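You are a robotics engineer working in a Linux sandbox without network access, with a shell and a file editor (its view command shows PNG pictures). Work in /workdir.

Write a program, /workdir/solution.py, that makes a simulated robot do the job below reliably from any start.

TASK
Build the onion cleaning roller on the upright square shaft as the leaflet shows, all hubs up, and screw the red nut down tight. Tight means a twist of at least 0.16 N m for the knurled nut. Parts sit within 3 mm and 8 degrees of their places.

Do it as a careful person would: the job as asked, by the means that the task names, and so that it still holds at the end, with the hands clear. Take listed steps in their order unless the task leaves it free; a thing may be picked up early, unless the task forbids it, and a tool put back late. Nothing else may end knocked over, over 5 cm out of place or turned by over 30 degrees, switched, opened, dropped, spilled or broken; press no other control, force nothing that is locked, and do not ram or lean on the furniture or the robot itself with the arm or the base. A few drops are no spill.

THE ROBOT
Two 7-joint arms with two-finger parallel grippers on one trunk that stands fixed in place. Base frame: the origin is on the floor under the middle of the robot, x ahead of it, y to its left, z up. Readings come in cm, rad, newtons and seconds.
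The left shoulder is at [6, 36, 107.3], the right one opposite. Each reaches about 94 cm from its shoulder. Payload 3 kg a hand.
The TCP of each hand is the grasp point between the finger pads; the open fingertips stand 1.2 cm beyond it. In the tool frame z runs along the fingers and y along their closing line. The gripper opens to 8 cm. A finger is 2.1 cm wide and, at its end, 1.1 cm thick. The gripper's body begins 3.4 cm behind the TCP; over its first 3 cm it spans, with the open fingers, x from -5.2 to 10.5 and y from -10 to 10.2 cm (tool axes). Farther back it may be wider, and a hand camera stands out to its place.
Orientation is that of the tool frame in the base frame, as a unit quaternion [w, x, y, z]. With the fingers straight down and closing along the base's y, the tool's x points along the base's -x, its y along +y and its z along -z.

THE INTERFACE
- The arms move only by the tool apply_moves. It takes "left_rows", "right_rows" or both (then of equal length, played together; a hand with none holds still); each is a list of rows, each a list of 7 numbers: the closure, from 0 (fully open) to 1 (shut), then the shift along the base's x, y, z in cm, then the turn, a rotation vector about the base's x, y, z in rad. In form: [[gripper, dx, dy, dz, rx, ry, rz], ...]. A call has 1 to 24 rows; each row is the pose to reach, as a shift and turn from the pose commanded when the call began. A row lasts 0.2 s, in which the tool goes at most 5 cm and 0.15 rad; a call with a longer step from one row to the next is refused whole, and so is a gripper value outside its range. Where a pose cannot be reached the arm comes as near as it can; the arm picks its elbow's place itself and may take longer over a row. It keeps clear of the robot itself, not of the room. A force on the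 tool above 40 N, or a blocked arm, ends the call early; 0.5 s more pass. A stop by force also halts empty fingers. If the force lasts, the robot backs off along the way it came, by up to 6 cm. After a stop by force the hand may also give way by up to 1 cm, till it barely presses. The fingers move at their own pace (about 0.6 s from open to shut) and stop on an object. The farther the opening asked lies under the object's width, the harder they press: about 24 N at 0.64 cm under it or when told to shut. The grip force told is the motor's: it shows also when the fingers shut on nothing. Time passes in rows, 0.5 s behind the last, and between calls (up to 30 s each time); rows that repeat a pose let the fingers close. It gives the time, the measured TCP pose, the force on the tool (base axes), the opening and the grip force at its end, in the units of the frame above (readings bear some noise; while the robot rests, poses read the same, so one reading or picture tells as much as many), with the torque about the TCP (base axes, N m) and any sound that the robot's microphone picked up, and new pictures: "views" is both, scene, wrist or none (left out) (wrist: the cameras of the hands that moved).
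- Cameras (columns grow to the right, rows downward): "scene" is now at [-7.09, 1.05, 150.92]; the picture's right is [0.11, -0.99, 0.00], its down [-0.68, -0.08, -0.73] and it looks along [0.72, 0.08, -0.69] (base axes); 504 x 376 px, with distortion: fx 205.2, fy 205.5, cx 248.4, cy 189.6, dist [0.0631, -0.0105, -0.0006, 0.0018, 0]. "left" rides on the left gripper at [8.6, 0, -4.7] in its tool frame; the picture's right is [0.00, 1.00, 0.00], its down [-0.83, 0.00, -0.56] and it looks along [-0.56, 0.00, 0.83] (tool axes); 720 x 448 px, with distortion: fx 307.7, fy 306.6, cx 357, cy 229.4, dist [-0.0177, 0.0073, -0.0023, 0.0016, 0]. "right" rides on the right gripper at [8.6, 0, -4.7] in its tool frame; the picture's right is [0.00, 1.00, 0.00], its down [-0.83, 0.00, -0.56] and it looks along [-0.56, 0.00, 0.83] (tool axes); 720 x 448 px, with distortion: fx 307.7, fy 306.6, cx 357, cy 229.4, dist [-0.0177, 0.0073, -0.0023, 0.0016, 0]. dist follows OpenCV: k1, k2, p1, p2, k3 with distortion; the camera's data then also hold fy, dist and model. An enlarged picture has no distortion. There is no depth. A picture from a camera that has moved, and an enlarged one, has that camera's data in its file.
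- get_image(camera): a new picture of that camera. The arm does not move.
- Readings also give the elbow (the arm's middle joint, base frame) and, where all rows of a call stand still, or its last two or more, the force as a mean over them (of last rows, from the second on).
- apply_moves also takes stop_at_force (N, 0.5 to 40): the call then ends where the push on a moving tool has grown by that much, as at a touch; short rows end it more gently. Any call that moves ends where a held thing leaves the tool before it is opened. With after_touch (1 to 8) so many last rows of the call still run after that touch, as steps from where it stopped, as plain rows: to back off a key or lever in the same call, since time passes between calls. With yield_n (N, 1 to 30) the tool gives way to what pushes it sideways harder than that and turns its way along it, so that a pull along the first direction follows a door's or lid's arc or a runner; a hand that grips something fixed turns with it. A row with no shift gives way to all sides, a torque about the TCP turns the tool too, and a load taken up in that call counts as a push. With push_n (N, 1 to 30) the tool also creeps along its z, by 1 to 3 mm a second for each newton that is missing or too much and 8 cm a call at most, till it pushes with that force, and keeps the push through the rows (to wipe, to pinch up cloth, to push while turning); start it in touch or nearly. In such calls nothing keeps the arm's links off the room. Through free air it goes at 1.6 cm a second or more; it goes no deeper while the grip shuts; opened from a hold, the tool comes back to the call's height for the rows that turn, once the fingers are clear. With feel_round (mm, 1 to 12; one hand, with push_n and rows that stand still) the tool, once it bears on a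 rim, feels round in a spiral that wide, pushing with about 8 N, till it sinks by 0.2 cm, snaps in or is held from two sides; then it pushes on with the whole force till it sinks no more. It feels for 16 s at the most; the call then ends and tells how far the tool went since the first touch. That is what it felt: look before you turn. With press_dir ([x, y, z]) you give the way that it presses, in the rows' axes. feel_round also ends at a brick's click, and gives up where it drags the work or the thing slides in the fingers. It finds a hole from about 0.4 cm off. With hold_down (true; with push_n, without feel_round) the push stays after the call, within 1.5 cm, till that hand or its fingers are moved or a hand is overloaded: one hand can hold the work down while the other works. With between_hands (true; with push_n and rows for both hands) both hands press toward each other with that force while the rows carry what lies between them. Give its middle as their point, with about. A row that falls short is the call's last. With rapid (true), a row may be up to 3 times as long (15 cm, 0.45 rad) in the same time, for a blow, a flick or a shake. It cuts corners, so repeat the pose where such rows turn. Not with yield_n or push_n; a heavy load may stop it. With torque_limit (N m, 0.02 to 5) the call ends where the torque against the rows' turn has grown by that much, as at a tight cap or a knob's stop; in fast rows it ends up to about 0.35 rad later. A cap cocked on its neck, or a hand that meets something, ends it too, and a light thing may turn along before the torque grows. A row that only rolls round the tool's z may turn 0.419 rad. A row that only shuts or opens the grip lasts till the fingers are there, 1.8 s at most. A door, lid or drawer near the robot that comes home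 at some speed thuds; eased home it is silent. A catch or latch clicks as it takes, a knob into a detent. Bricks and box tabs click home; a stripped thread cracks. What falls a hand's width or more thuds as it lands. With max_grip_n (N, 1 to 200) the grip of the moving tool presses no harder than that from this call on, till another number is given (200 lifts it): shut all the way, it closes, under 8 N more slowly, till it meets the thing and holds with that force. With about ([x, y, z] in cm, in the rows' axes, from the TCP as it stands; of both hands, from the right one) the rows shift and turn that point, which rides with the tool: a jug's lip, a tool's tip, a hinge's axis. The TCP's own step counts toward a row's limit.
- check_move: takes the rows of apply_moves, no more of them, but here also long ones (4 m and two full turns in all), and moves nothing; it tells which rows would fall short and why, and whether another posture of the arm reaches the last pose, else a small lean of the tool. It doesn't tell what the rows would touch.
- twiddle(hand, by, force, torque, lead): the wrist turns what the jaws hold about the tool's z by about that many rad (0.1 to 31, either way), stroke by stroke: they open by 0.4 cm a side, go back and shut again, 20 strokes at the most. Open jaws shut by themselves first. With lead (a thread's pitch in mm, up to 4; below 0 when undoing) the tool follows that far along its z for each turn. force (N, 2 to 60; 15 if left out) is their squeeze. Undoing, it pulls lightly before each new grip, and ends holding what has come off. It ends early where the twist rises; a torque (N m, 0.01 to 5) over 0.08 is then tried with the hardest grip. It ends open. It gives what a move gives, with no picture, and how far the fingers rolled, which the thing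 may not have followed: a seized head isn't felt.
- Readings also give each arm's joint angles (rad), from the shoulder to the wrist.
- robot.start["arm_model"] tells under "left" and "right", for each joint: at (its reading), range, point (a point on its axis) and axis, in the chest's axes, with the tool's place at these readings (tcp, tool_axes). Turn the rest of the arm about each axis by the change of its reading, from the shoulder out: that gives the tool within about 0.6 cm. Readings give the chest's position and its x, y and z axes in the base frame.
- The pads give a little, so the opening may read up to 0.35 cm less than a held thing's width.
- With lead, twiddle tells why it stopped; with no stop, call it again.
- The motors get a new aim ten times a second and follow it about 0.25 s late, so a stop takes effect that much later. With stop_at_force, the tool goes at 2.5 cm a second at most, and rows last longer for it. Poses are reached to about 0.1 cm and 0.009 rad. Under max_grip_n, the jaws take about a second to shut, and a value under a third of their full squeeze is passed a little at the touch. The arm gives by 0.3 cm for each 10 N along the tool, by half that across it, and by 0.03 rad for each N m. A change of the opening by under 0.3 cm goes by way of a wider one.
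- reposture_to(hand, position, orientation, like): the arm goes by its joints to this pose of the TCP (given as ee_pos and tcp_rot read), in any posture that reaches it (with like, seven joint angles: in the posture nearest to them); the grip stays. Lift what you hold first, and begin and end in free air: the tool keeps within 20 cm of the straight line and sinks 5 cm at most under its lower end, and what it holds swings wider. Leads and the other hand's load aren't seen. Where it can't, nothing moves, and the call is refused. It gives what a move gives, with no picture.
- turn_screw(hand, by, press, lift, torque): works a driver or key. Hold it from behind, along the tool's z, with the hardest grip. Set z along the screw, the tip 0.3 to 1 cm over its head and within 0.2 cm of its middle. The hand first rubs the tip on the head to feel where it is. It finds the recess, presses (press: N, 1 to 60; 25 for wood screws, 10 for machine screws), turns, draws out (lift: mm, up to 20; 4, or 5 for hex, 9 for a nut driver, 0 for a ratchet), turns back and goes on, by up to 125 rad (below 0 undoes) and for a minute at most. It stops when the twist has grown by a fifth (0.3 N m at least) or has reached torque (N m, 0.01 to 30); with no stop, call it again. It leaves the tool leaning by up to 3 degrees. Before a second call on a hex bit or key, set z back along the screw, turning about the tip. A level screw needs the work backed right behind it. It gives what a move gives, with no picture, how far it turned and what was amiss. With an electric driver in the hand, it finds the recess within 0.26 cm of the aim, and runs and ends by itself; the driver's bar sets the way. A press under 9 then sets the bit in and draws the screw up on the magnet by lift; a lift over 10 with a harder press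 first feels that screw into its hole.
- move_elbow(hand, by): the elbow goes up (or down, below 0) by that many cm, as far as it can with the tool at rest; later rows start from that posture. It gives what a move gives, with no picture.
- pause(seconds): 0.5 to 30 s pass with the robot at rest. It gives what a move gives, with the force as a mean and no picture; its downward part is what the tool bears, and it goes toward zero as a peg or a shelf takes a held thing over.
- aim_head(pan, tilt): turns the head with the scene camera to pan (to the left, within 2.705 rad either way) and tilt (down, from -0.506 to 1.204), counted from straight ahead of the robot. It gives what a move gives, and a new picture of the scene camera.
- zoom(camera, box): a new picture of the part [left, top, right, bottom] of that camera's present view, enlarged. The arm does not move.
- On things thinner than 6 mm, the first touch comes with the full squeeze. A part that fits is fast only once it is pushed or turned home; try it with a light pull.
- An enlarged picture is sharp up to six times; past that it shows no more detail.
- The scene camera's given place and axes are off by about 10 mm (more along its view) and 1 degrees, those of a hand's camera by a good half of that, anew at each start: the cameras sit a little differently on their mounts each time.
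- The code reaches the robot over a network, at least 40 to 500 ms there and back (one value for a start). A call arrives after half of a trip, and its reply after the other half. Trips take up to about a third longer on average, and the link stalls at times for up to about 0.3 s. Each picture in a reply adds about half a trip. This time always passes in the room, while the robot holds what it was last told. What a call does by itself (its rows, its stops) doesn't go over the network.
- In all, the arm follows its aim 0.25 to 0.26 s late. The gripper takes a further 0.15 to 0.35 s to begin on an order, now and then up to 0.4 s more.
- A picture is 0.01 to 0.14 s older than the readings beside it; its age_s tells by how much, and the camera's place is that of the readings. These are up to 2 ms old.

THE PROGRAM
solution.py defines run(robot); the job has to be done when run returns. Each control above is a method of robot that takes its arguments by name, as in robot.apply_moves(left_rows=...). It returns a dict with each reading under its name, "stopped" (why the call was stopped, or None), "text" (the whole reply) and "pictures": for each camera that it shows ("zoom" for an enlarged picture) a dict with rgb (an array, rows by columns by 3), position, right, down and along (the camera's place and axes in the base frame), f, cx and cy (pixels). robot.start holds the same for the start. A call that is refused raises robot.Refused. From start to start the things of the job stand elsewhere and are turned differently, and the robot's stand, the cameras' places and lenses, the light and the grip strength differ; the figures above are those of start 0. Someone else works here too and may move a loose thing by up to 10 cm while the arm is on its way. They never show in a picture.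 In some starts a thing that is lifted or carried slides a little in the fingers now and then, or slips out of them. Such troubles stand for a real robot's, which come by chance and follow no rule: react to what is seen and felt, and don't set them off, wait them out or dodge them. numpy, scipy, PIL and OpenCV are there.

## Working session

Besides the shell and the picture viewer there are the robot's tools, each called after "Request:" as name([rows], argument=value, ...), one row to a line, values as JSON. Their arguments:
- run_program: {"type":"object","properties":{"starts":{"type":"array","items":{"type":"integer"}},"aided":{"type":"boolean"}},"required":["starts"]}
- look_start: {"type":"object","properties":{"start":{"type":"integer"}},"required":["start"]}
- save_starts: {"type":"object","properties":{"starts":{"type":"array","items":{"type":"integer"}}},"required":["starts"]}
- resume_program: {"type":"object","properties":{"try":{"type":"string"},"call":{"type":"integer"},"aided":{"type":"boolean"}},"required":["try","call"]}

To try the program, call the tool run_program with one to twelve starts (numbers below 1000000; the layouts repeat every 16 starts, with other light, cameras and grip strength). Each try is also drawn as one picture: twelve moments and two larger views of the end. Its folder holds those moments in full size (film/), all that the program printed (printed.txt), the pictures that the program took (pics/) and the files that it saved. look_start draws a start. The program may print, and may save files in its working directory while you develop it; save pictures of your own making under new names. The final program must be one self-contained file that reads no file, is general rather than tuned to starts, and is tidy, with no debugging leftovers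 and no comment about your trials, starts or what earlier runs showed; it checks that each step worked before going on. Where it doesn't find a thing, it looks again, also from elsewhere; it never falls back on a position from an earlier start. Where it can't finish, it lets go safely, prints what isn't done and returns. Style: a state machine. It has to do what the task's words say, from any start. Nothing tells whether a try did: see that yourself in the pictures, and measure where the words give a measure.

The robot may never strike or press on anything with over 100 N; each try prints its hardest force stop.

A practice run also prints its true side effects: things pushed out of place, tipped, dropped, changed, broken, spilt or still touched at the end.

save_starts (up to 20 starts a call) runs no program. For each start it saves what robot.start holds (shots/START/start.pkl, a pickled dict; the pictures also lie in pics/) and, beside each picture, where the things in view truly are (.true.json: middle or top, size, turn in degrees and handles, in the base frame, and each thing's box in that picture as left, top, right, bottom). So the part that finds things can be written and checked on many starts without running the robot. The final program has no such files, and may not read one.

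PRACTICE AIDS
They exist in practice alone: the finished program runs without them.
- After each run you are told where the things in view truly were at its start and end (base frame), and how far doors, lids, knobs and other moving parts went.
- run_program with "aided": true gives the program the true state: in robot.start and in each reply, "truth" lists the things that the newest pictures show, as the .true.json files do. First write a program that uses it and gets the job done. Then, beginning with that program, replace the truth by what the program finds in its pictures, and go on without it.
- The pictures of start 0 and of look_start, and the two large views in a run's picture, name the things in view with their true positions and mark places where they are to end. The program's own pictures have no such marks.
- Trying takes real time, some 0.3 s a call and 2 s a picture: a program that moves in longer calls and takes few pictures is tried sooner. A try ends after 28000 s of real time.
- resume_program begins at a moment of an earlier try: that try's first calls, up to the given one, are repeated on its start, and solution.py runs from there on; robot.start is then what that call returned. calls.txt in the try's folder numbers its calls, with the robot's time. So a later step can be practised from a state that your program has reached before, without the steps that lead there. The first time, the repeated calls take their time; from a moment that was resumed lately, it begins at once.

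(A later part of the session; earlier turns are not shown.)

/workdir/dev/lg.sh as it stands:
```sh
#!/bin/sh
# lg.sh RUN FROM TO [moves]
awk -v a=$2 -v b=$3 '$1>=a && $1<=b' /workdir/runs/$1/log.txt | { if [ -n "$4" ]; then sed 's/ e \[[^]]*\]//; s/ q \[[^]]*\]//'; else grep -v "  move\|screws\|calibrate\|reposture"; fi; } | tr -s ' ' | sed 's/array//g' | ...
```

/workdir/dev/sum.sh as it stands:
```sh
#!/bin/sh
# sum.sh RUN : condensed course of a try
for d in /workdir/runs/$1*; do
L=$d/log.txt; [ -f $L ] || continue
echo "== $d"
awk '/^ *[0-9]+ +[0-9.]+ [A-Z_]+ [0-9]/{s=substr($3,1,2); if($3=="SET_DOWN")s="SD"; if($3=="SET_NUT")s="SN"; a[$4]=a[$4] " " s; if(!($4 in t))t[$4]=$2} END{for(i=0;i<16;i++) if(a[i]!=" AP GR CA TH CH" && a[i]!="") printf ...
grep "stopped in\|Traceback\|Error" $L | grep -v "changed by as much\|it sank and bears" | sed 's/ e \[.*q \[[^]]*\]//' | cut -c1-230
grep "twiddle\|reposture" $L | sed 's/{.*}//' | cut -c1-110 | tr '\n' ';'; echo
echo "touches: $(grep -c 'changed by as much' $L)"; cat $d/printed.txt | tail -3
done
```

Request:
run_program(starts=[112,113,114,115,116,117,118,119,120,121,126,127])

```text
start 112: the program ran to its end; ended at 842 s after 293 calls; force stops 0; side effects: none; picture: runs/032_start112/film.png
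truly, at the start (base frame, cm): ball bearing middle [69.4, -6.5, 74.6], turned -62.0 degrees; end flange middle [78.1, -7.4, 74.6], turned -111.0 degrees; blue star middle [62.5, 18.1, 74.9], turned -75.0 degrees; white spacer middle [62.4, -7.1, 74.5], turned -69.0 degrees; yellow star middle [63.0, 34.5, 74.9], turned -83.0 degrees; white spacer middle [63.8, -14.0, 74.5], turned -104.0 degrees; blue star middle [74.4, 34.0, 74.9], turned -77.0 degrees; white spacer middle [59.9, -19.5, 74.5], turned -85.0 degrees; yellow star middle [90.0, 32.0, 74.9], turned -78.0 degrees; white spacer middle [62.6, -27.0, 74.5], turned -94.0 degrees; blue star middle [77.3, 15.4, 74.9], turned -49.0 degrees; end flange middle [79.9, -16.9, 74.6], turned -96.0 degrees; ball bearing middle [72.1, -17.4, 74.6], turned -86.0 degrees; white spacer middle [66.7, -21.5, 74.5], turned -89.0 degrees; drive pulley middle [86.4, -28.0, 74.8], turned -63.0 degrees; knurled nut middle [76.0, -28.2, 74.8], turned 94.0 degrees
truly, at the end (base frame, cm): ball bearing middle [67.5, 4.1, 77.0], turned -73.0 degrees; end flange middle [67.5, 4.0, 78.2], turned -90.0 degrees; blue star middle [67.5, 4.1, 79.8], turned -90.0 degrees; white spacer middle [67.4, 4.1, 81.2], turned -71.0 degrees; yellow star middle [67.5, 4.0, 82.7], turned -88.0 degrees; white spacer middle [67.5, 4.1, 84.1], turned -80.0 degrees; blue star middle [67.5, 4.0, 91.3], turned -90.0 degrees; white spacer middle [67.5, 4.1, 87.0], turned -65.0 degrees; yellow star middle [67.5, 4.0, 88.4], turned -90.0 degrees; white spacer middle [67.5, 4.0, 95.2], turned -72.0 degrees; blue star middle [67.5, 4.0, 85.5], turned -90.0 degrees; end flange middle [67.5, 4.0, 92.8], turned -91.0 degrees; ball bearing middle [67.5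, 4.0, 94.1], turned -64.0 degrees; white spacer middle [67.5, 4.0, 89.9], turned -68.0 degrees; drive pulley middle [67.5, 4.0, 96.6], turned -90.0 degrees; knurled nut middle [67.5, 4.0, 98.2], turned 120.0 degrees
calls 293 sim 841.6 real 1135 cpu 127

start 113: the program ran to its end; ended at 834 s after 293 calls; force stops 0; side effects: none; picture: runs/032_start113/film.png
truly, at the start (base frame, cm): ball bearing middle [69.9, -9.9, 74.6], turned -73.0 degrees; end flange middle [78.5, -5.0, 74.6], turned -112.0 degrees; blue star middle [61.8, 18.7, 74.9], turned -81.0 degrees; white spacer middle [63.8, -7.5, 74.5], turned -80.0 degrees; yellow star middle [61.7, 32.5, 74.9], turned -75.0 degrees; white spacer middle [62.3, -14.7, 74.5], turned -89.0 degrees; blue star middle [73.0, 32.6, 74.9], turned -81.0 degrees; white spacer middle [59.7, -20.8, 74.5], turned -88.0 degrees; yellow star middle [85.9, 35.3, 74.9], turned -78.0 degrees; white spacer middle [62.9, -26.8, 74.5], turned -122.0 degrees; blue star middle [73.9, 17.1, 74.9], turned -82.0 degrees; end flange middle [81.4, -14.7, 74.6], turned -81.0 degrees; ball bearing middle [69.9, -19.4, 74.6], turned -76.0 degrees; white spacer middle [69.1, -28.5, 74.5], turned -102.0 degrees; drive pulley middle [89.9, -25.6, 74.8], turned -50.0 degrees; knurled nut middle [75.0, -25.6, 74.8], turned 100.0 degrees
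truly, at the end (base frame, cm): ball bearing middle [67.5, 4.0, 77.0], turned -49.0 degrees; end flange middle [67.5, 4.0, 78.2], turned -90.0 degrees; blue star middle [67.5, 4.0, 85.5], turned -91.0 degrees; white spacer middle [67.5, 4.1, 81.2], turned -80.0 degrees; yellow star middle [67.5, 4.0, 82.7], turned -90.0 degrees; white spacer middle [67.5, 4.0, 84.1], turned -69.0 degrees; blue star middle [67.5, 4.0, 91.3], turned -90.0 degrees; white spacer middle [67.5, 4.0, 87.0], turned -66.0 degrees; yellow star middle [67.5, 4.0, 88.4], turned -90.0 degrees; white spacer middle [67.5, 4.0, 89.9], turned -102.0 degrees; blue star middle [67.5, 4.0, 79.8], turned -90.0 degrees; end flange middle [67.5, 4.0, 92.8], turned -90.0 degrees; ball bearing middle [67.5, 4.0, 94.1], turned -48.0 degrees; white spacer middle [67.5, 4.0, 95.2], turned -79.0 degrees; drive pulley middle [67.5, 4.0, 96.6], turned -90.0 degrees; knurled nut middle [67.5, 4.0, 98.2], turned 125.0 degrees
calls 293 sim 834.2 real 1131 cpu 124

start 114: the program ran to its end; ended at 884 s after 305 calls; force stops 0; side effects: none; picture: runs/032_start114/film.png
truly, at the start (base frame, cm): ball bearing middle [68.1, -8.8, 74.6], turned -98.0 degrees; end flange middle [81.1, -8.5, 74.6], turned -105.0 degrees; blue star middle [62.2, 16.7, 74.9], turned -69.0 degrees; white spacer middle [58.6, -6.9, 74.5], turned -102.0 degrees; yellow star middle [63.3, 31.2, 74.9], turned -76.0 degrees; white spacer middle [59.8, -14.9, 74.5], turned -92.0 degrees; blue star middle [75.0, 31.0, 74.9], turned -75.0 degrees; white spacer middle [62.3, -20.2, 74.5], turned -113.0 degrees; yellow star middle [89.3, 32.8, 74.9], turned -64.0 degrees; white spacer middle [59.0, -28.6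, 74.5], turned -102.0 degrees; blue star middle [75.9, 17.9, 74.9], turned -85.0 degrees; end flange middle [79.1, -17.8, 74.6], turned -93.0 degrees; ball bearing middle [70.2, -15.3, 74.6], turned -75.0 degrees; white spacer middle [66.2, -26.8, 74.5], turned -108.0 degrees; drive pulley middle [84.8, -25.9, 74.8], turned -65.0 degrees; knurled nut middle [75.4, -27.5, 74.8], turned 122.0 degrees
truly, at the end (base frame, cm): ball bearing middle [67.5, 4.0, 77.0], turned -99.0 degrees; end flange middle [67.5, 4.0, 78.2], turned -90.0 degrees; blue star middle [67.5, 4.0, 79.8], turned -90.0 degrees; white spacer middle [67.5, 4.0, 81.2], turned -100.0 degrees; yellow star middle [67.5, 4.0, 82.7], turned -90.0 degrees; white spacer middle [67.5, 3.9, 84.1], turned -74.0 degrees; blue star middle [67.5, 4.0, 91.3], turned -90.0 degrees; white spacer middle [67.5, 4.0, 87.0], turned -91.0 degrees; yellow star middle [67.5, 4.0, 88.4], turned -89.0 degrees; white spacer middle [67.6, 4.0, 95.2], turned -83.0 degrees; blue star middle [67.5, 4.0, 85.5], turned -90.0 degrees; end flange middle [67.5, 4.0, 92.8], turned -90.0 degrees; ball bearing middle [67.5, 4.0, 94.1], turned -52.0 degrees; white spacer middle [67.5, 4.0, 89.9], turned -85.0 degrees; drive pulley middle [67.5, 4.0, 96.6], turned -1.0 degrees; knurled nut middle [67.5, 4.0, 98.2], turned 148.0 degrees
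calls 305 sim 883.8 real 1219 cpu 138

start 115: the program ran to its end; ended at 878 s after 301 calls; force stops 0; side effects: none; picture: runs/032_start115/film.png
truly, at the start (base frame, cm): ball bearing middle [68.7, -8.1, 74.6], turned -83.0 degrees; end flange middle [77.9, -6.3, 74.6], turned -124.0 degrees; blue star middle [63.8, 18.6, 74.9], turned -83.0 degrees; white spacer middle [58.3, -3.1, 74.5], turned -87.0 degrees; yellow star middle [62.8, 31.2, 74.9], turned -97.0 degrees; white spacer middle [60.6, -9.0, 74.5], turned -91.0 degrees; blue star middle [75.8, 32.9, 74.9], turned -86.0 degrees; white spacer middle [58.9, -15.8, 74.5], turned -84.0 degrees; yellow star middle [92.2, 29.8, 74.9], turned -89.0 degrees; white spacer middle [61.8, -25.1, 74.5], turned -81.0 degrees; blue star middle [80.3, 21.4, 74.9], turned -82.0 degrees; end flange middle [77.8, -17.4, 74.6], turned -120.0 degrees; ball bearing middle [69.6, -16.2, 74.6], turned -102.0 degrees; white spacer middle [69.2, -26.8, 74.5], turned -125.0 degrees; drive pulley middle [91.6, -26.4, 74.8], turned -104.0 degrees; knurled nut middle [75.3, -27.8, 74.8], turned 54.0 degrees
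truly, at the end (base frame, cm): ball bearing middle [67.5, 4.0, 77.0], turned -74.0 degrees; end flange middle [67.5, 4.0, 78.2], turned -90.0 degrees; blue star middle [67.5, 4.0, 79.8], turned -90.0 degrees; white spacer middle [67.5, 4.0, 81.2], turned -87.0 degrees; yellow star middle [67.5, 4.0, 82.7], turned -90.0 degrees; white spacer middle [67.5, 4.0, 84.1], turned -91.0 degrees; blue star middle [67.5, 4.0, 91.3], turned -91.0 degrees; white spacer middle [67.5, 4.0, 87.0], turned -62.0 degrees; yellow star middle [67.5, 4.0, 88.4], turned -90.0 degrees; white spacer middle [67.5, 4.0, 89.9], turned -59.0 degrees; blue star middle [67.5, 4.0, 85.5], turned -89.0 degrees; end flange middle [67.5, 4.0, 92.8], turned -89.0 degrees; ball bearing middle [67.6, 4.0, 94.1], turned -80.0 degrees; white spacer middle [67.5, 4.0, 95.2], turned -102.0 degrees; drive pulley middle [67.5, 4.0, 96.6], turned -90.0 degrees; knurled nut middle [67.5, 4.0, 98.2], turned 79.0 degrees
calls 301 sim 878.4 real 1182 cpu 134

start 116: the program ran to its end; ended at 849 s after 291 calls; force stops 0; side effects: none; picture: runs/032_start116/film.png
truly, at the start (base frame, cm): ball bearing middle [69.5, -8.4, 74.6], turned -95.0 degrees; end flange middle [80.6, -4.8, 74.6], turned -79.0 degrees; blue star middle [62.9, 17.9, 74.9], turned -77.0 degrees; white spacer middle [58.5, -1.8, 74.5], turned -100.0 degrees; yellow star middle [63.3, 34.4, 74.9], turned -77.0 degrees; white spacer middle [63.2, -14.8, 74.5], turned -109.0 degrees; blue star middle [75.1, 31.0, 74.9], turned -77.0 degrees; white spacer middle [58.4, -21.3, 74.5], turned -101.0 degrees; yellow star middle [89.0, 34.9, 74.9], turned -92.0 degrees; white spacer middle [60.1, -28.1,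 74.5], turned -86.0 degrees; blue star middle [78.6, 19.7, 74.9], turned -89.0 degrees; end flange middle [80.0, -20.0, 74.6], turned -102.0 degrees; ball bearing middle [71.5, -17.4, 74.6], turned -65.0 degrees; white spacer middle [70.2, -27.3, 74.5], turned -116.0 degrees; drive pulley middle [90.8, -24.3, 74.8], turned -101.0 degrees; knurled nut middle [82.4, -27.8, 74.8], turned 58.0 degrees
truly, at the end (base frame, cm): ball bearing middle [67.5, 4.1, 77.0], turned -94.0 degrees; end flange middle [67.5, 4.0, 78.2], turned -90.0 degrees; blue star middle [67.5, 4.0, 79.8], turned -90.0 degrees; white spacer middle [67.4, 4.0, 81.2], turned -100.0 degrees; yellow star middle [67.5, 4.0, 82.7], turned -90.0 degrees; white spacer middle [67.5, 4.0, 84.1], turned -87.0 degrees; blue star middle [67.5, 4.0, 91.3], turned -90.0 degrees; white spacer middle [67.5, 4.1, 87.0], turned -78.0 degrees; yellow star middle [67.5, 4.0, 88.4], turned -90.0 degrees; white spacer middle [67.5, 4.1, 95.2], turned -63.0 degrees; blue star middle [67.5, 4.0, 85.5], turned -89.0 degrees; end flange middle [67.5, 4.0, 92.8], turned -89.0 degrees; ball bearing middle [67.5, 4.1, 94.1], turned -43.0 degrees; white spacer middle [67.5, 4.0, 89.9], turned -112.0 degrees; drive pulley middle [67.5, 4.0, 96.6], turned -92.0 degrees; knurled nut middle [67.5, 4.0, 98.2], turned 79.0 degrees
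calls 291 sim 848.8 real 1164 cpu 124

start 117: the program ran to its end; ended at 983 s after 303 calls; force stops 0; side effects: none; picture: runs/032_start117/film.png
truly, at the start (base frame, cm): ball bearing middle [68.8, -7.9, 74.6], turned -85.0 degrees; end flange middle [78.3, -3.1, 74.6], turned -117.0 degrees; blue star middle [62.5, 16.9, 74.9], turned -72.0 degrees; white spacer middle [59.8, -4.5, 74.5], turned -98.0 degrees; yellow star middle [64.0, 33.7, 74.9], turned -93.0 degrees; white spacer middle [60.3, -9.7, 74.5], turned -109.0 degrees; blue star middle [75.4, 33.4, 74.9], turned -70.0 degrees; white spacer middle [57.9, -15.8, 74.5], turned -94.0 degrees; yellow star middle [87.9, 34.7, 74.9], turned -93.0 degrees; white spacer middle [61.6, -26.4, 74.5], turned -139.0 degrees; blue star middle [77.9, 18.9, 74.9], turned -51.0 degrees; end flange middle [77.6, -14.2, 74.6], turned -109.0 degrees; ball bearing middle [69.9, -19.6, 74.6], turned -89.0 degrees; white spacer middle [77.6, -24.7, 74.5], turned -79.0 degrees; drive pulley middle [85.0, -28.4, 74.8], turned -69.0 degrees; knurled nut middle [68.1, -13.7, 74.8], turned 82.0 degrees
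truly, at the end (base frame, cm): ball bearing middle [67.6, 4.0, 77.0], turned -85.0 degrees; end flange middle [67.5, 4.0, 78.2], turned 180.0 degrees; blue star middle [67.5, 4.0, 79.8], turned -90.0 degrees; white spacer middle [67.5, 4.0, 81.2], turned -101.0 degrees; yellow star middle [67.5, 4.0, 82.7], turned -90.0 degrees; white spacer middle [67.5, 4.1, 84.1], turned -109.0 degrees; blue star middle [67.5, 4.1, 91.3], turned -90.0 degrees; white spacer middle [67.5, 4.0, 87.0], turned -73.0 degrees; yellow star middle [67.5, 4.0, 88.4], turned -90.0 degrees; white spacer middle [67.5, 4.0, 95.2], turned -116.0 degrees; blue star middle [67.5, 4.0, 85.5], turned -90.0 degrees; end flange middle [67.5, 4.0, 92.8], turned -90.0 degrees; ball bearing middle [67.4, 4.0, 94.1], turned -66.0 degrees; white spacer middle [67.5, 4.1, 89.9], turned -56.0 degrees; drive pulley middle [67.5, 4.0, 96.6], turned 0.0 degrees; knurled nut middle [67.5, 4.0, 98.2], turned 103.0 degrees
calls 303 sim 983.2 real 1215 cpu 136

start 118: the program ran to its end; ended at 886 s after 296 calls; force stops 0; side effects: none; picture: runs/032_start118/film.png
truly, at the start (base frame, cm): ball bearing middle [69.6, -7.0, 74.6], turned -72.0 degrees; end flange middle [77.2, -5.9, 74.6], turned -77.0 degrees; blue star middle [62.3, 17.1, 74.9], turned -71.0 degrees; white spacer middle [59.4, -3.3, 74.5], turned -72.0 degrees; yellow star middle [62.6, 30.3, 74.9], turned -85.0 degrees; white spacer middle [61.2, -9.0, 74.5], turned -83.0 degrees; blue star middle [73.9, 31.3, 74.9], turned -79.0 degrees; white spacer middle [60.4, -15.8, 74.5], turned -72.0 degrees; yellow star middle [88.8, 35.0, 74.9], turned -80.0 degrees; white spacer middle [62.3, -29.5, 74.5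], turned -118.0 degrees; blue star middle [79.6, 11.4, 74.9], turned -70.0 degrees; end flange middle [79.3, -15.8, 74.6], turned -112.0 degrees; ball bearing middle [69.8, -15.4, 74.6], turned -74.0 degrees; white spacer middle [68.4, -26.9, 74.5], turned -72.0 degrees; drive pulley middle [88.0, -27.0, 74.8], turned -101.0 degrees; knurled nut middle [74.8, -24.3, 74.8], turned 106.0 degrees
truly, at the end (base frame, cm): ball bearing middle [67.5, 4.0, 77.0], turned -72.0 degrees; end flange middle [67.5, 4.0, 78.2], turned -90.0 degrees; blue star middle [67.5, 4.0, 79.8], turned -90.0 degrees; white spacer middle [67.4, 4.0, 81.2], turned -72.0 degrees; yellow star middle [67.5, 4.1, 82.7], turned -90.0 degrees; white spacer middle [67.5, 4.0, 84.1], turned -83.0 degrees; blue star middle [67.5, 4.1, 91.3], turned -90.0 degrees; white spacer middle [67.5, 4.0, 87.0], turned -49.0 degrees; yellow star middle [67.5, 4.0, 88.4], turned -90.0 degrees; white spacer middle [67.5, 4.1, 95.2], turned -95.0 degrees; blue star middle [67.5, 4.0, 85.5], turned -90.0 degrees; end flange middle [67.5, 4.1, 92.8], turned -90.0 degrees; ball bearing middle [67.5, 4.0, 94.1], turned -50.0 degrees; white spacer middle [67.5, 4.0, 89.9], turned -49.0 degrees; drive pulley middle [67.5, 4.1, 96.6], turned -90.0 degrees; knurled nut middle [67.5, 4.0, 98.2], turned 133.0 degrees
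calls 296 sim 885.7 real 1150 cpu 123

start 119: the program ran to its end; ended at 1059 s after 390 calls; force stops 0; side effects: none; picture: runs/032_start119/film.png
truly, at the start (base frame, cm): ball bearing middle [71.2, -10.0, 74.6], turned -83.0 degrees; end flange middle [79.1, -4.5, 74.6], turned -93.0 degrees; blue star middle [62.0, 18.2, 74.9], turned -81.0 degrees; white spacer middle [65.2, -7.9, 74.5], turned -67.0 degrees; yellow star middle [62.3, 32.8, 74.9], turned -94.0 degrees; white spacer middle [59.2, -11.4, 74.5], turned -104.0 degrees; blue star middle [74.7, 31.5, 74.9], turned -65.0 degrees; white spacer middle [61.5, -19.3, 74.5], turned -79.0 degrees; yellow star middle [91.6, 33.1, 74.9], turned -70.0 degrees; white spacer middle [62.0, -24.6, 74.5], turned -89.0 degrees; blue star middle [81.0, 19.4, 74.9], turned -97.0 degrees; end flange middle [83.8, -17.1, 74.6], turned -82.0 degrees; ball bearing middle [70.2, -18.5, 74.6], turned -104.0 degrees; white spacer middle [74.3, -29.2, 74.5], turned -99.0 degrees; drive pulley middle [89.6, -27.3, 74.8], turned -70.0 degrees; knurled nut middle [80.4, -29.1, 74.8], turned 76.0 degrees
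truly, at the end (base frame, cm): ball bearing middle [67.5, 4.0, 77.0], turned -58.0 degrees; end flange middle [67.5, 4.0, 78.2], turned -91.0 degrees; blue star middle [67.5, 4.0, 79.8], turned -91.0 degrees; white spacer middle [67.4, 4.0, 81.2], turned -69.0 degrees; yellow star middle [67.5, 4.0, 82.7], turned -90.0 degrees; white spacer middle [67.5, 4.0, 84.1], turned -83.0 degrees; blue star middle [67.5, 4.0, 91.3], turned -90.0 degrees; white spacer middle [67.5, 4.0, 87.0], turned -39.0 degrees; yellow star middle [67.5, 4.0, 88.4], turned -90.0 degrees; white spacer middle [67.5, 4.0, 89.9], turned -67.0 degrees; blue star middle [67.5, 4.0, 85.5], turned -89.0 degrees; end flange middle [67.5, 4.0, 92.8], turned -89.0 degrees; ball bearing middle [67.5, 4.0, 94.1], turned -81.0 degrees; white spacer middle [67.5, 4.1, 95.2], turned -76.0 degrees; drive pulley middle [67.5, 4.0, 96.6], turned -90.0 degrees; knurled nut middle [67.5, 4.0, 98.2], turned 106.0 degrees
calls 390 sim 1059.1 real 1337 cpu 195

start 120: the program ran to its end; ended at 979 s after 316 calls; force stops 0; side effects: none; picture: runs/032_start120/film.png
truly, at the start (base frame, cm): ball bearing middle [72.1, -10.1, 74.6], turned -94.0 degrees; end flange middle [80.4, -7.9, 74.6], turned -110.0 degrees; blue star middle [61.1, 16.5, 74.9], turned -75.0 degrees; white spacer middle [61.0, -6.0, 74.5], turned -63.0 degrees; yellow star middle [62.9, 30.0, 74.9], turned -76.0 degrees; white spacer middle [59.9, -12.4, 74.5], turned -98.0 degrees; blue star middle [75.4, 31.0, 74.9], turned -81.0 degrees; white spacer middle [61.2, -20.8, 74.5], turned -130.0 degrees; yellow star middle [94.1, 31.0, 74.9], turned -76.0 degrees; white spacer middle [59.8, -27.4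, 74.5], turned -92.0 degrees; blue star middle [76.8, 19.5, 74.9], turned -95.0 degrees; end flange middle [80.1, -17.5, 74.6], turned -100.0 degrees; ball bearing middle [68.7, -17.4, 74.6], turned -106.0 degrees; white spacer middle [73.3, -24.4, 74.5], turned -86.0 degrees; drive pulley middle [90.6, -25.8, 74.8], turned -75.0 degrees; knurled nut middle [80.5, -26.7, 74.8], turned 95.0 degrees
truly, at the end (base frame, cm): ball bearing middle [67.5, 4.1, 77.0], turned -77.0 degrees; end flange middle [67.5, 4.0, 78.2], turned -91.0 degrees; blue star middle [67.5, 4.0, 79.8], turned -90.0 degrees; yellow star middle [67.5, 4.0, 82.7], turned -90.0 degrees; white spacer middle [67.6, 4.1, 84.1], turned -75.0 degrees; blue star middle [67.5, 4.0, 91.3], turned -90.0 degrees; white spacer middle [67.6, 4.0, 87.0], turned -106.0 degrees; yellow star middle [67.5, 4.1, 88.4], turned -90.0 degrees; white spacer middle [67.5, 4.0, 95.2], turned -69.0 degrees; blue star middle [67.5, 4.1, 85.5], turned -90.0 degrees; end flange middle [67.5, 4.0, 92.8], turned -89.0 degrees; ball bearing middle [67.5, 4.1, 94.1], turned -83.0 degrees; white spacer middle [67.5, 4.0, 89.9], turned -72.0 degrees; drive pulley middle [67.5, 4.0, 96.6], turned -91.0 degrees; knurled nut middle [67.5, 4.0, 98.2], turned 122.0 degrees
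calls 316 sim 979.3 real 1238 cpu 150

start 121: the program ran to its end; ended at 906 s after 316 calls; force stops 0; side effects: none; picture: runs/032_start121/film.png
truly, at the start (base frame, cm): ball bearing middle [70.5, -7.1, 74.6], turned -86.0 degrees; end flange middle [80.3, -3.9, 74.6], turned -87.0 degrees; blue star middle [62.5, 16.7, 74.9], turned -78.0 degrees; white spacer middle [60.4, -8.0, 74.5], turned -89.0 degrees; yellow star middle [62.7, 28.5, 74.9], turned -89.0 degrees; white spacer middle [59.8, -14.2, 74.5], turned -99.0 degrees; blue star middle [74.6, 30.1, 74.9], turned -93.0 degrees; white spacer middle [63.2, -20.3, 74.5], turned -65.0 degrees; yellow star middle [91.5, 34.3, 74.9], turned -74.0 degrees; white spacer middle [60.7, -28.1, 74.5], turned -83.0 degrees; blue star middle [81.0, 7.2, 74.9], turned -68.0 degrees; end flange middle [77.8, -13.3, 74.6], turned -80.0 degrees; ball bearing middle [69.2, -16.3, 74.6], turned -81.0 degrees; white spacer middle [76.3, -22.8, 74.5], turned -94.0 degrees; drive pulley middle [86.0, -26.0, 74.8], turned -63.0 degrees; knurled nut middle [74.4, -29.6, 74.8], turned 67.0 degrees
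truly, at the end (base frame, cm): ball bearing middle [67.5, 4.0, 77.0], turned 122.0 degrees; end flange middle [67.5, 4.0, 78.2], turned -90.0 degrees; blue star middle [67.5, 4.0, 79.8], turned -90.0 degrees; yellow star middle [67.5, 4.0, 82.7], turned -90.0 degrees; white spacer middle [67.5, 4.0, 84.1], turned -77.0 degrees; blue star middle [67.5, 4.0, 91.3], turned -90.0 degrees; white spacer middle [67.5, 4.0, 87.0], turned -47.0 degrees; yellow star middle [67.5, 4.0, 88.4], turned -90.0 degrees; white spacer middle [67.5, 4.0, 95.2], turned -62.0 degrees; blue star middle [67.5, 4.0, 85.5], turned -90.0 degrees; end flange middle [67.5, 4.0, 92.8], turned -89.0 degrees; ball bearing middle [67.5, 4.0, 94.1], turned -62.0 degrees; white spacer middle [67.5, 4.0, 89.9], turned -72.0 degrees; drive pulley middle [67.5, 4.0, 96.6], turned -90.0 degrees; knurled nut middle [67.5, 4.0, 98.2], turned 91.0 degrees
calls 316 sim 905.7 real 1229 cpu 141

start 126: the program ran to its end; ended at 1587 s after 421 calls; force stops 0; side effects: none; picture: runs/032_start126/film.png
truly, at the start (base frame, cm): ball bearing middle [62.8, -30.9, 74.6], turned -138.0 degrees; end flange middle [54.2, -25.4, 74.6], turned -162.0 degrees; blue star middle [77.7, -13.8, 74.9], turned -171.0 degrees; white spacer middle [54.5, -15.1, 74.5], turned 172.0 degrees; yellow star middle [90.2, -11.4, 74.9], turned -164.0 degrees; white spacer middle [48.1, -10.7, 74.5], turned 163.0 degrees; blue star middle [91.9, -25.3, 74.9], turned -162.0 degrees; white spacer middle [40.9, -8.5, 74.5], turned -168.0 degrees; yellow star middle [92.8, -43.6, 74.9], turned -179.0 degrees; white spacer middle [31.8, -10.9, 74.5], turned 169.0 degrees; blue star middle [80.9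, -28.7, 74.9], turned 180.0 degrees; end flange middle [44.2, -27.2, 74.6], turned -161.0 degrees; ball bearing middle [44.0, -17.8, 74.6], turned -173.0 degrees; white spacer middle [37.4, -17.7, 74.5], turned 169.0 degrees; drive pulley middle [33.9, -38.4, 74.8], turned 167.0 degrees; knurled nut middle [36.0, -25.7, 74.8], turned -6.0 degrees
truly, at the end (base frame, cm): ball bearing middle [64.0, -17.5, 77.0], turned -103.0 degrees; end flange middle [64.0, -17.5, 78.2], turned 179.0 degrees; blue star middle [64.0, -17.5, 79.8], turned -180.0 degrees; white spacer middle [64.0, -17.5, 81.2], turned 169.0 degrees; yellow star middle [64.0, -17.5, 82.7], turned 180.0 degrees; white spacer middle [64.0, -17.6, 84.1], turned 164.0 degrees; blue star middle [64.0, -17.5, 91.3], turned -90.0 degrees; white spacer middle [64.0, -17.5, 87.0], turned 170.0 degrees; yellow star middle [64.0, -17.5, 88.4], turned 180.0 degrees; blue star middle [64.0, -17.5, 85.5], turned 180.0 degrees; end flange middle [64.0, -17.5, 92.8], turned 180.0 degrees; ball bearing middle [64.0, -17.5, 94.1], turned -151.0 degrees; white spacer middle [64.0, -17.5, 89.9], turned -168.0 degrees; drive pulley middle [64.0, -17.5, 96.6], turned -180.0 degrees; knurled nut middle [64.0, -17.5, 98.2], turned 57.0 degrees; leaflet middle [64.4, -47.9, 87.3], turned 173.0 degrees
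calls 421 sim 1587.1 real 1951 cpu 459

start 127: the program ran to its end; ended at 1017 s after 318 calls; force stops 0; side effects: none; picture: runs/032_start127/film.png
truly, at the start (base frame, cm): ball bearing middle [69.3, 2.6, 74.6], turned -80.0 degrees; end flange middle [80.1, 7.8, 74.6], turned -104.0 degrees; blue star middle [63.0, 27.5, 74.9], turned -75.0 degrees; white spacer middle [61.0, 3.9, 74.5], turned -94.0 degrees; yellow star middle [63.6, 39.0, 74.9], turned -98.0 degrees; white spacer middle [58.9, -2.2, 74.5], turned -103.0 degrees; blue star middle [75.5, 41.2, 74.9], turned -85.0 degrees; white spacer middle [58.4, -9.5, 74.5], turned -86.0 degrees; yellow star middle [90.3, 43.8, 74.9], turned -68.0 degrees; white spacer middle [59.2, -18.6, 74.5], turned -91.0 degrees; blue star middle [74.9, 25.1, 74.9], turned -97.0 degrees; end flange middle [78.1, -4.6, 74.6], turned -112.0 degrees; ball bearing middle [70.5, -9.1, 74.6], turned -96.0 degrees; white spacer middle [68.5, -16.4, 74.5], turned -115.0 degrees; drive pulley middle [86.5, -18.1, 74.8], turned -88.0 degrees; knurled nut middle [74.4, -17.7, 74.8], turned 86.0 degrees
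truly, at the end (base frame, cm): ball bearing middle [67.5, 14.0, 77.0], turned -29.0 degrees; end flange middle [67.5, 14.0, 78.2], turned -90.0 degrees; blue star middle [67.5, 14.0, 85.5], turned -90.0 degrees; white spacer middle [67.5, 14.1, 81.2], turned -77.0 degrees; yellow star middle [67.5, 14.0, 82.7], turned 180.0 degrees; white spacer middle [67.5, 14.0, 84.1], turned -19.0 degrees; blue star middle [67.5, 14.0, 91.3], turned -90.0 degrees; white spacer middle [67.6, 14.0, 87.0], turned -65.0 degrees; yellow star middle [67.5, 14.0, 88.4], turned -90.0 degrees; blue star middle [67.5, 14.0, 79.8], turned -91.0 degrees; end flange middle [67.5, 14.0, 92.8], turned -91.0 degrees; ball bearing middle [67.5, 14.0, 94.1], turned -73.0 degrees; white spacer middle [67.5, 14.0, 89.9], turned -75.0 degrees; drive pulley middle [67.5, 14.0, 96.6], turned -90.0 degrees; knurled nut middle [67.5, 14.0, 98.2], turned 132.0 degrees
calls 318 sim 1017.1 real 1246 cpu 148
```

```bash
cd /workdir; dev/sum.sh 032 | grep -v "^touches\|^$\|^calls\|held thing left" | sed 's/AP GR CA TH CH/ok/g; s/reposture_to  None[^;]*;//g; s/ | t: [^;]*;/;/g' | tr -s ' ' | cut -c1-420; grep -c "thud" runs/032*/log.txt | tr '\n' ' '
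```

```text
== /workdir/runs/032_start112
0(0): FI SU ok | 15(624): AP GR CA SN TI CH | 
 67 157.9 286 738.4 twiddle None t: 738.4 | fingers rolled: 19.722 | strokes: 7; 287 806.1 twiddle None t: 806.1 | fingers rolled: 15.708 | strokes: 6; 288 832.5 twiddle the twist at the wrist rose to the torque asked for t: 832.5 | fingers rolled: 1.955 |;
== /workdir/runs/032_start113
0(0): FI SU ok | 15(629): AP GR CA SN TI CH | 
 66 158.9 286 731.7 twiddle None t: 731.7 | fingers rolled: 19.722 | strokes: 7; 287 798.8 twiddle None t: 798.8 | fingers rolled: 15.708 | strokes: 6; 288 824.4 twiddle the twist at the wrist rose to the torque asked for t: 824.4 | fingers rolled: 1.937 |;
== /workdir/runs/032_start114
0(0): FI SU ok | 4(222): AP GR AP ok | 15(657): AP GR CA SN TI CH | 
 66 154.2 285 669.0 298 769.3 twiddle None t: 769.3 | fingers rolled: 17.453 | strokes: 7; 299 836.5 twiddle None t: 836.5 | fingers rolled: 15.708 | strokes: 6; 300 874.0 twiddle the twist at the wrist rose to the torque asked for t: 874.0 | fingers rolled: 4.102 |;
== /workdir/runs/032_start115
0(0): FI SU ok | 2(157): AP ok | 15(652): AP GR CA SN TI CH | 
 281 662.5 294 762.8 twiddle None t: 762.8 | fingers rolled: 17.453 | strokes: 7; 295 830.9 twiddle None t: 830.9 | fingers rolled: 15.708 | strokes: 6; 296 868.3 twiddle the twist at the wrist rose to the torque asked for t: 868.3 | fingers rolled: 4.102 |;
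== /workdir/runs/032_start116
0(0): FI SU ok | 15(655): AP GR CA SN TI CH | 
 284 752.1 twiddle None t: 752.1 | fingers rolled: 20.595 | strokes: 7; 285 815.8 twiddle None t: 815.8 | fingers rolled: 15.708 | strokes: 6; 286 839.1 twiddle the twist at the wrist rose to the torque asked for t: 839.1 | fingers rolled: 1.1 | s;
== /workdir/runs/032_start117
0(0): FI SU ok | 1(143): AP GR AP ok | 15(775): AP GR CA SN TI CH | 
 78 222.1 127 352.7 296 879.0 twiddle None t: 879.0 | fingers rolled: 20.595 | strokes: 7; 297 945.7 twiddle None t: 945.7 | fingers rolled: 15.708 | strokes: 6; 298 971.9 twiddle the twist at the wrist rose to the torque asked for t: 971.9 | fingers rolled: 1.1 | s;
== /workdir/runs/032_start118
0(0): FI SU ok | 15(666): AP GR CA SN TI CH | 
 274 678.3 289 776.9 twiddle None t: 776.9 | fingers rolled: 17.453 | strokes: 7; 290 839.7 twiddle None t: 839.7 | fingers rolled: 15.708 | strokes: 6; 291 875.3 twiddle the twist at the wrist rose to the torque asked for t: 875.3 | fingers rolled: 4.084 |;
== /workdir/runs/032_start119
0(0): FI SU ok | 1(111): AP GR CA CA CH CH SU AP ok | 4(280): AP GR AP AP SU ok | 8(486): AP GR CA CA CH CH SU ok | 14(777): AP GR CA CA CH CH SU ok | 15(870): AP GR CA SN TI CH | 
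 234 546.9 383 962.9 twiddle None t: 962.9 | fingers rolled: 19.722 | strokes: 7; 384 1025.4 twiddle None t: 1025.4 | fingers rolled: 15.533 | strokes: 6; 385 1050.0 twiddle the twist at the wrist rose to the torque asked for t: 1050.0 | fingers rolled: 2.356 ;
== /workdir/runs/032_start120
0(0): FI SU ok | 4(247): AP ok | 8(417): AP AP DR ok | 13(673): AP AP DR ok | 15(772): AP GR CA SN TI CH | 
 197 524.9 309 864.0 twiddle None t: 864.0 | fingers rolled: 17.104 | strokes: 6; 310 931.9 twiddle None t: 931.9 | fingers rolled: 15.708 | strokes: 6; 311 969.4 twiddle the twist at the wrist rose to the torque asked for t: 969.4 | fingers rolled: 4.538 |;
== /workdir/runs/032_start121
0(0): FI SU AP GR CA CA CH CH SU ok | 15(713): AP GR CA SN TI CH | 
 90 223.9 173 419.4 309 807.6 twiddle None t: 807.6 | fingers rolled: 19.373 | strokes: 7; 310 870.2 twiddle None t: 870.2 | fingers rolled: 15.533 | strokes: 6; 311 895.5 twiddle the twist at the wrist rose to the torque asked for t: 895.5 | fingers rolled: 2.356 |;
== /workdir/runs/032_start126
0(0): FI SU ok | 3(167): AP GR AP ok | 4(234): AP AP DR AP AP DR AP AP DR AP AP DR ok | 7(670): AP ok | 8(714): AP AP DR DR AP AP DR DR DR SU AP AP DR DR DR SU AP SU AP AP DR DR DR AP AP DR ok | 15(1368): AP GR CA SN TI CH | 
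 2 15.5 266 979.7 414 1474.2 twiddle None t: 1474.2 | fingers rolled: 18.151 | strokes: 7; 415 1541.3 twiddle None t: 1541.3 | fingers rolled: 15.882 | strokes: 6; 416 1577.6 twiddle the twist at the wrist rose to the torque asked for t: 1577.6 | fingers rolled: 3.211 ;
== /workdir/runs/032_start127
0(0): FI SU ok | 7(400): AP ok | 14(720): AP ok | 15(773): AP GR CA CA SN TI CH | 
 118 318.5 137 366.0 220 594.5 292 786.9 311 900.6 twiddle None t: 900.6 | fingers rolled: 16.93 | strokes: 6; 312 966.9 twiddle None t: 966.9 | fingers rolled: 15.708 | strokes: 6; 313 1005.3 twiddle the twist at the wrist rose to the torque asked for t: 1005.3 | fingers rolled: 4.992 ;
runs/032_start112/log.txt:6 runs/032_start113/log.txt:7 runs/032_start114/log.txt:6 runs/032_start115/log.txt:5 runs/032_start116/log.txt:7 runs/032_start117/log.txt:6 runs/032_start118/log.txt:6 runs/032_start119/log.txt:10 runs/032_start120/log.txt:7 runs/032_start121/log.txt:8 runs/032_start126/log.txt:6 runs/032_start127/log.txt:6 
```

View /workdir/runs/032_start126/film.png

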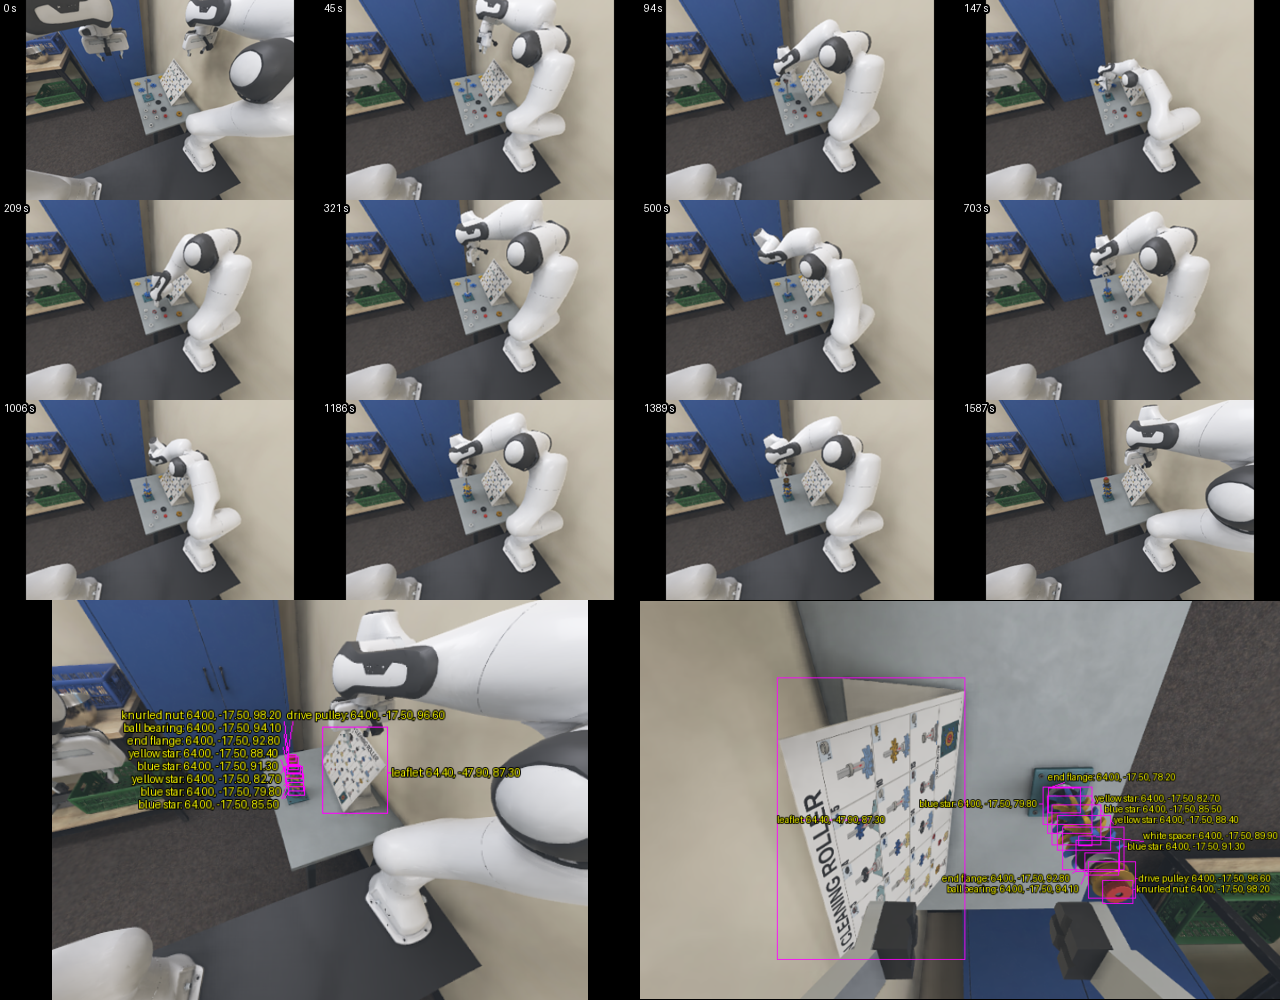

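```bash
cd /workdir; a=$(grep -m1 "APPROACH 8" runs/032_start126/log.txt | awk '{print $1}'); b=$(grep -m1 "GRIP 8" runs/032_start126/log.txt | awk '{print $1}'); W=135 dev/lg.sh 032_start126 $a $b | grep -v "plan 0 / [0-9] None" | sed 's/place \(\[[^]]*\]\).*score/\1/' | uniq -f2; grep "find_board" runs/032_start126/log.txt; grep -h "leaflet" runs/0[12]*_start{14,30,46,62,78,110}/*.txt 2>/dev/null | cut -c1-200 | head
```

```text
 214 714.1 fit white spacer [ 63.93 -17.44 86.51] 0.59 1.0
 214 714.1 colour 1.0
 214 714.1 APPROACH 8 yellow star
 216 720.8 DRAG 8 yellow star
 216 720.8 plan 16 / 150 (1.5, ([ 89.57, -40.46, 99.3 , 2.37, 0. , 0.6 ]))
 219 729.4 parts [('yellow', 93.0, -43.6, 0.92)] 0.3
 219 729.4 fit yellow star [ 92.87 -43.56 73.99] 0.84 2.4
 219 729.4 plan 0 / 3504 None
 219 729.4 DRAG 8 yellow star
 219 729.4 plan 14 / 150 (1.5, ([ 87.88, -23.13, 99.3 , 2.67, 0. , 0.6 ]))
 221 749.9 parts [('blue', 91.9, -25.2, 0.89)] 0.3
 221 749.9 fit blue star [ 91.96 -25.2 73.99] 0.76 2.2
 221 749.9 plan 2 / 3504 (0.28, ([ 84.5 , -25.72, 76.87, 3.07, 0. , 0.8 ]))
 229 789.5 plan 22 / 150 (1.5, ([ 84. , -22.89, 99.3 , 3.07, 0. , 0.6 ]))
 231 792.5 parts [('blue', 84.9, -21.2, 0.87)] 0.3
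 231 792.5 APPROACH 8 yellow star
 234 804.3 DRAG 8 yellow star
 234 804.3 plan 16 / 150 (1.5, ([ 89.61, -40.4 , 99.3 , 2.37, 0. , 0.6 ]))
 237 813.0 parts [('yellow', 92.9, -43.6, 0.92)] 0.3
 237 813.0 fit yellow star [ 92.85 -43.57 73.99] 0.84 2.1
 237 813.0 plan 0 / 3504 None
 237 813.0 DRAG 8 yellow star
 237 813.0 plan 12 / 150 (1.5, ([ 89.61, -40.4 , 99.3 , 2.37, 0. , 0.6 ]))
 238 813.0 parts [('yellow', 92.9, -43.6, 0.92)] 0.3
 238 813.0 fit yellow star [ 92.85 -43.57 73.99] 0.84 2.3
 238 813.0 plan 0 / 3504 None
 238 813.0 DRAG 8 yellow star
 238 813.0 plan 12 / 150 (1.5, ([ 89.61, -40.4 , 99.3 , 2.37, 0. , 0.6 ]))
 239 813.0 parts [('yellow', 92.9, -43.6, 0.92)] 0.2
 239 813.0 fit yellow star [ 92.85 -43.58 73.99] 0.84 2.0
 239 813.0 plan 0 / 3504 None
 239 813.0 SURVEY 8 yellow star
 239 813.0 plan 23 / 150 (1.5, ([ 81.71, -22.3 , 107.3 , 2.37, 0. , 0.6 ]))
 241 864.0 parts [('yellow', 92.8, -43.6, 0.95), ('blue', 84.8, -21.2, 0.88)] 1.3
 241 864.0 plan 75 / 150 (1.5, ([ 61.79, -21.45, 107.3 , 2.07, 0. , 0.6 ]))
 243 868.1 parts [('ball', 44.0, -17.8, 1.2), ('blue', 84.8, -21.2, 0.94), ('end', 44.3, -27.1, 0.93)] 1.4
 243 868.1 plan 103 / 150 (1.5, ([ 42.07, -20.96, 107.3 , 1.77, 0. , 0.6 ]))
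 245 872.4 parts [('ball', 44.0, -17.8, 1.18), ('drive', 34.0, -38.4, 1.0), ('knurled', 35.9, -25.7, 1.0), ('white', 37.4, -17.6, 0.93)
 245 872.4 find_board [ 66.25 -37.25 73.99 4.62] 1.4
 245 872.4 APPROACH 8 yellow star
 247 883.2 DRAG 8 yellow star
 247 883.2 plan 16 / 150 (1.5, ([ 89.58, -40.46, 99.3 , 2.37, 0. , 0.6 ]))
 250 891.8 parts [('yellow', 92.8, -43.6, 0.92)] 0.3
 250 891.8 fit yellow star [ 92.84 -43.56 73.99] 0.84 2.1
 250 891.8 plan 0 / 3504 None
 250 891.8 DRAG 8 yellow star
 250 891.8 plan 12 / 150 (1.5, ([ 89.58, -40.46, 99.3 , 2.37, -0. , 0.6 ]))
 251 891.8 parts [('yellow', 92.8, -43.6, 0.92)] 0.3
 251 891.8 fit yellow star [ 92.84 -43.56 73.99] 0.84 2.2
 251 891.8 plan 0 / 3504 None
 251 891.8 DRAG 8 yellow star
 251 891.8 plan 12 / 150 (1.5, ([ 89.58, -40.46, 99.3 , 2.37, -0. , 0.6 ]))
 252 891.8 parts [('yellow', 92.8, -43.6, 0.92)] 0.3
 252 891.8 fit yellow star [ 92.84 -43.56 73.99] 0.84 2.2
 252 891.8 plan 0 / 3504 None
 252 891.8 SURVEY 8 yellow star
 252 891.8 plan 15 / 150 (1.5, ([ 86.93, -13.42, 107.3 , 2.67, 0. , 0.6 ]))
 254 944.7 parts [('blue', 84.9, -21.1, 0.91)] 1.4
 254 944.7 plan 63 / 150 (1.5, ([ 61.8 , -11.45, 107.3 , 2.07, 0. , 0.6 ]))
 256 949.4 parts [('ball', 44.0, -17.8, 1.19), ('blue', 84.8, -21.2, 0.95), ('end', 44.3, -27.1, 0.94), ('white', 37.5, -17.6, 0.92)] 1
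 256 949.4 plan 94 / 150 (1.5, ([ 36.08, -10.95, 107.3 , 1.77, 0. , 0.6 ]))
 258 953.9 parts [('ball', 44.0, -17.8, 1.19), ('drive', 34.0, -38.3, 1.0), ('knurled', 35.9, -25.6, 1.0), ('white', 31.9, -10.9, 0.92)
 258 953.9 find_board [ 66. -37.25 73.99 4.65] 1.3
 258 953.9 APPROACH 8 yellow star
 258 953.9 SURVEY 8 yellow star
 258 953.9 plan 17 / 150 (1.5, ([ 89.7 , -32.31, 107.3 , 2.37, 0. , 0.6 ]))
 260 961.5 parts [('yellow', 92.8, -43.5, 0.95), ('blue', 85.0, -21.3, 0.87)] 1.3
 260 961.5 plan 62 / 150 (1.5, ([ 64.42, -30.91, 107.3 , 1.47, 0. , 0.6 ]))
 262 966.0 parts [('end', 44.3, -27.2, 0.93)] 1.3
 262 966.0 plan 66 / 150 (1.5, ([ 37.9 , -31.92, 107.3 , 0.87, 0. , 0.6 ]))
 264 970.6 parts [('ball', 44.0, -17.9, 1.18), ('knurled', 35.9, -25.6, 1.0), ('drive', 33.9, -38.4, 1.0), ('white', 31.8, -10.8, 0.92)
 264 970.6 find_board [ 65.75 -37.25 73.99 4.63] 1.4
 264 970.6 APPROACH 8 yellow star
 267 981.6 DRAG 8 yellow star
 267 981.6 plan 16 / 150 (1.5, ([ 89.56, -40.34, 99.3 , 2.37, 0. , 0.6 ]))
 270 989.8 parts [('yellow', 92.8, -43.5, 0.92)] 0.3
 270 989.8 fit yellow star [ 92.84 -43.55 73.99] 0.84 2.1
 270 989.8 plan 0 / 3504 None
 270 989.8 DRAG 8 yellow star
 270 989.8 plan 12 / 150 (1.5, ([ 89.56, -40.34, 99.3 , 2.37, 0. , 0.6 ]))
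 271 989.8 parts [('yellow', 92.8, -43.5, 0.92)] 0.3
 271 989.8 fit yellow star [ 92.84 -43.55 73.99] 0.84 2.1
 271 989.8 plan 0 / 3504 None
 271 989.8 DRAG 8 yellow star
 271 989.8 plan 12 / 150 (1.5, ([ 89.56, -40.34, 99.3 , 2.37, 0. , 0.6 ]))
 272 989.8 parts [('yellow', 92.8, -43.5, 0.92)] 0.3
 272 989.8 fit yellow star [ 92.84 -43.56 73.99] 0.84 2.0
 272 989.8 plan 1 / 3504 (0.15, ([ 93.39, -28.25, 76.09, 3.47, 0. , 0.6 ]))
 280 1061.8 plan 15 / 150 (1.5, ([ 88.34, -39.71, 99.3 , 3.17, 0. , 0.6 ]))
 282 1065.2 parts [('yellow', 92.9, -35.6, 0.92)] 0.3
 282 1065.2 APPROACH 8 yellow star
 285 1077.0 DRAG 8 yellow star
 285 1077.0 plan 19 / 150 (1.5, ([ 89.62, -32.49, 99.3 , 2.37, 0. , 0.6 ]))
 288 1085.4 parts [('yellow', 92.9, -35.7, 0.91)] 0.3
 288 1085.4 fit yellow star [ 92.85 -35.61 73.99] 0.84 2.1
 288 1085.4 plan 3 / 5 (1.46, ([ 63.96, -17.42, 96.73, 2.49, 0. , 0.15]))
 288 1085.4 plan 1 / 3504 (0.11, ([ 80.7 , -28.14, 75.94, 3.67, 0. , 0.2 ]))
 296 1126.7 plan 22 / 150 (0.86, ([ 85. , -34.67, 99.3 , 3.37, 0. , 0.6 ]))
 298 1130.5 parts [('yellow', 85.9, -31.8, 0.91)] 0.2
 298 1130.5 APPROACH 8 yellow star
 298 1130.5 plan 14 / 18 (1.36, ([ 63.96, -17.42, 96.73, 2.47, 0. , 0.15]))
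 300 1136.7 parts [('yellow', 85.8, -31.8, 0.87)] 0.2
 300 1136.7 fit yellow star [ 85.95 -31.76 73.99] 0.81 2.1
 300 1136.7 plan 3 / 5 (1.35, ([ 63.96, -17.42, 96.73, 2.47, 0. , 0.15]))
 300 1136.7 GRIP 8 yellow star
   0    0.0   find_board [ 65.5  -37.    75.     4.61] 8.5
  22   58.7   find_board [ 66.   -37.25  73.99   4.62] 1.4
 245  872.4   find_board [ 66.25 -37.25  73.99   4.62] 1.4
 258  953.9   find_board [ 66.   -37.25  73.99   4.65] 1.3
 264  970.6   find_board [ 65.75 -37.25  73.99   4.63] 1.4
```

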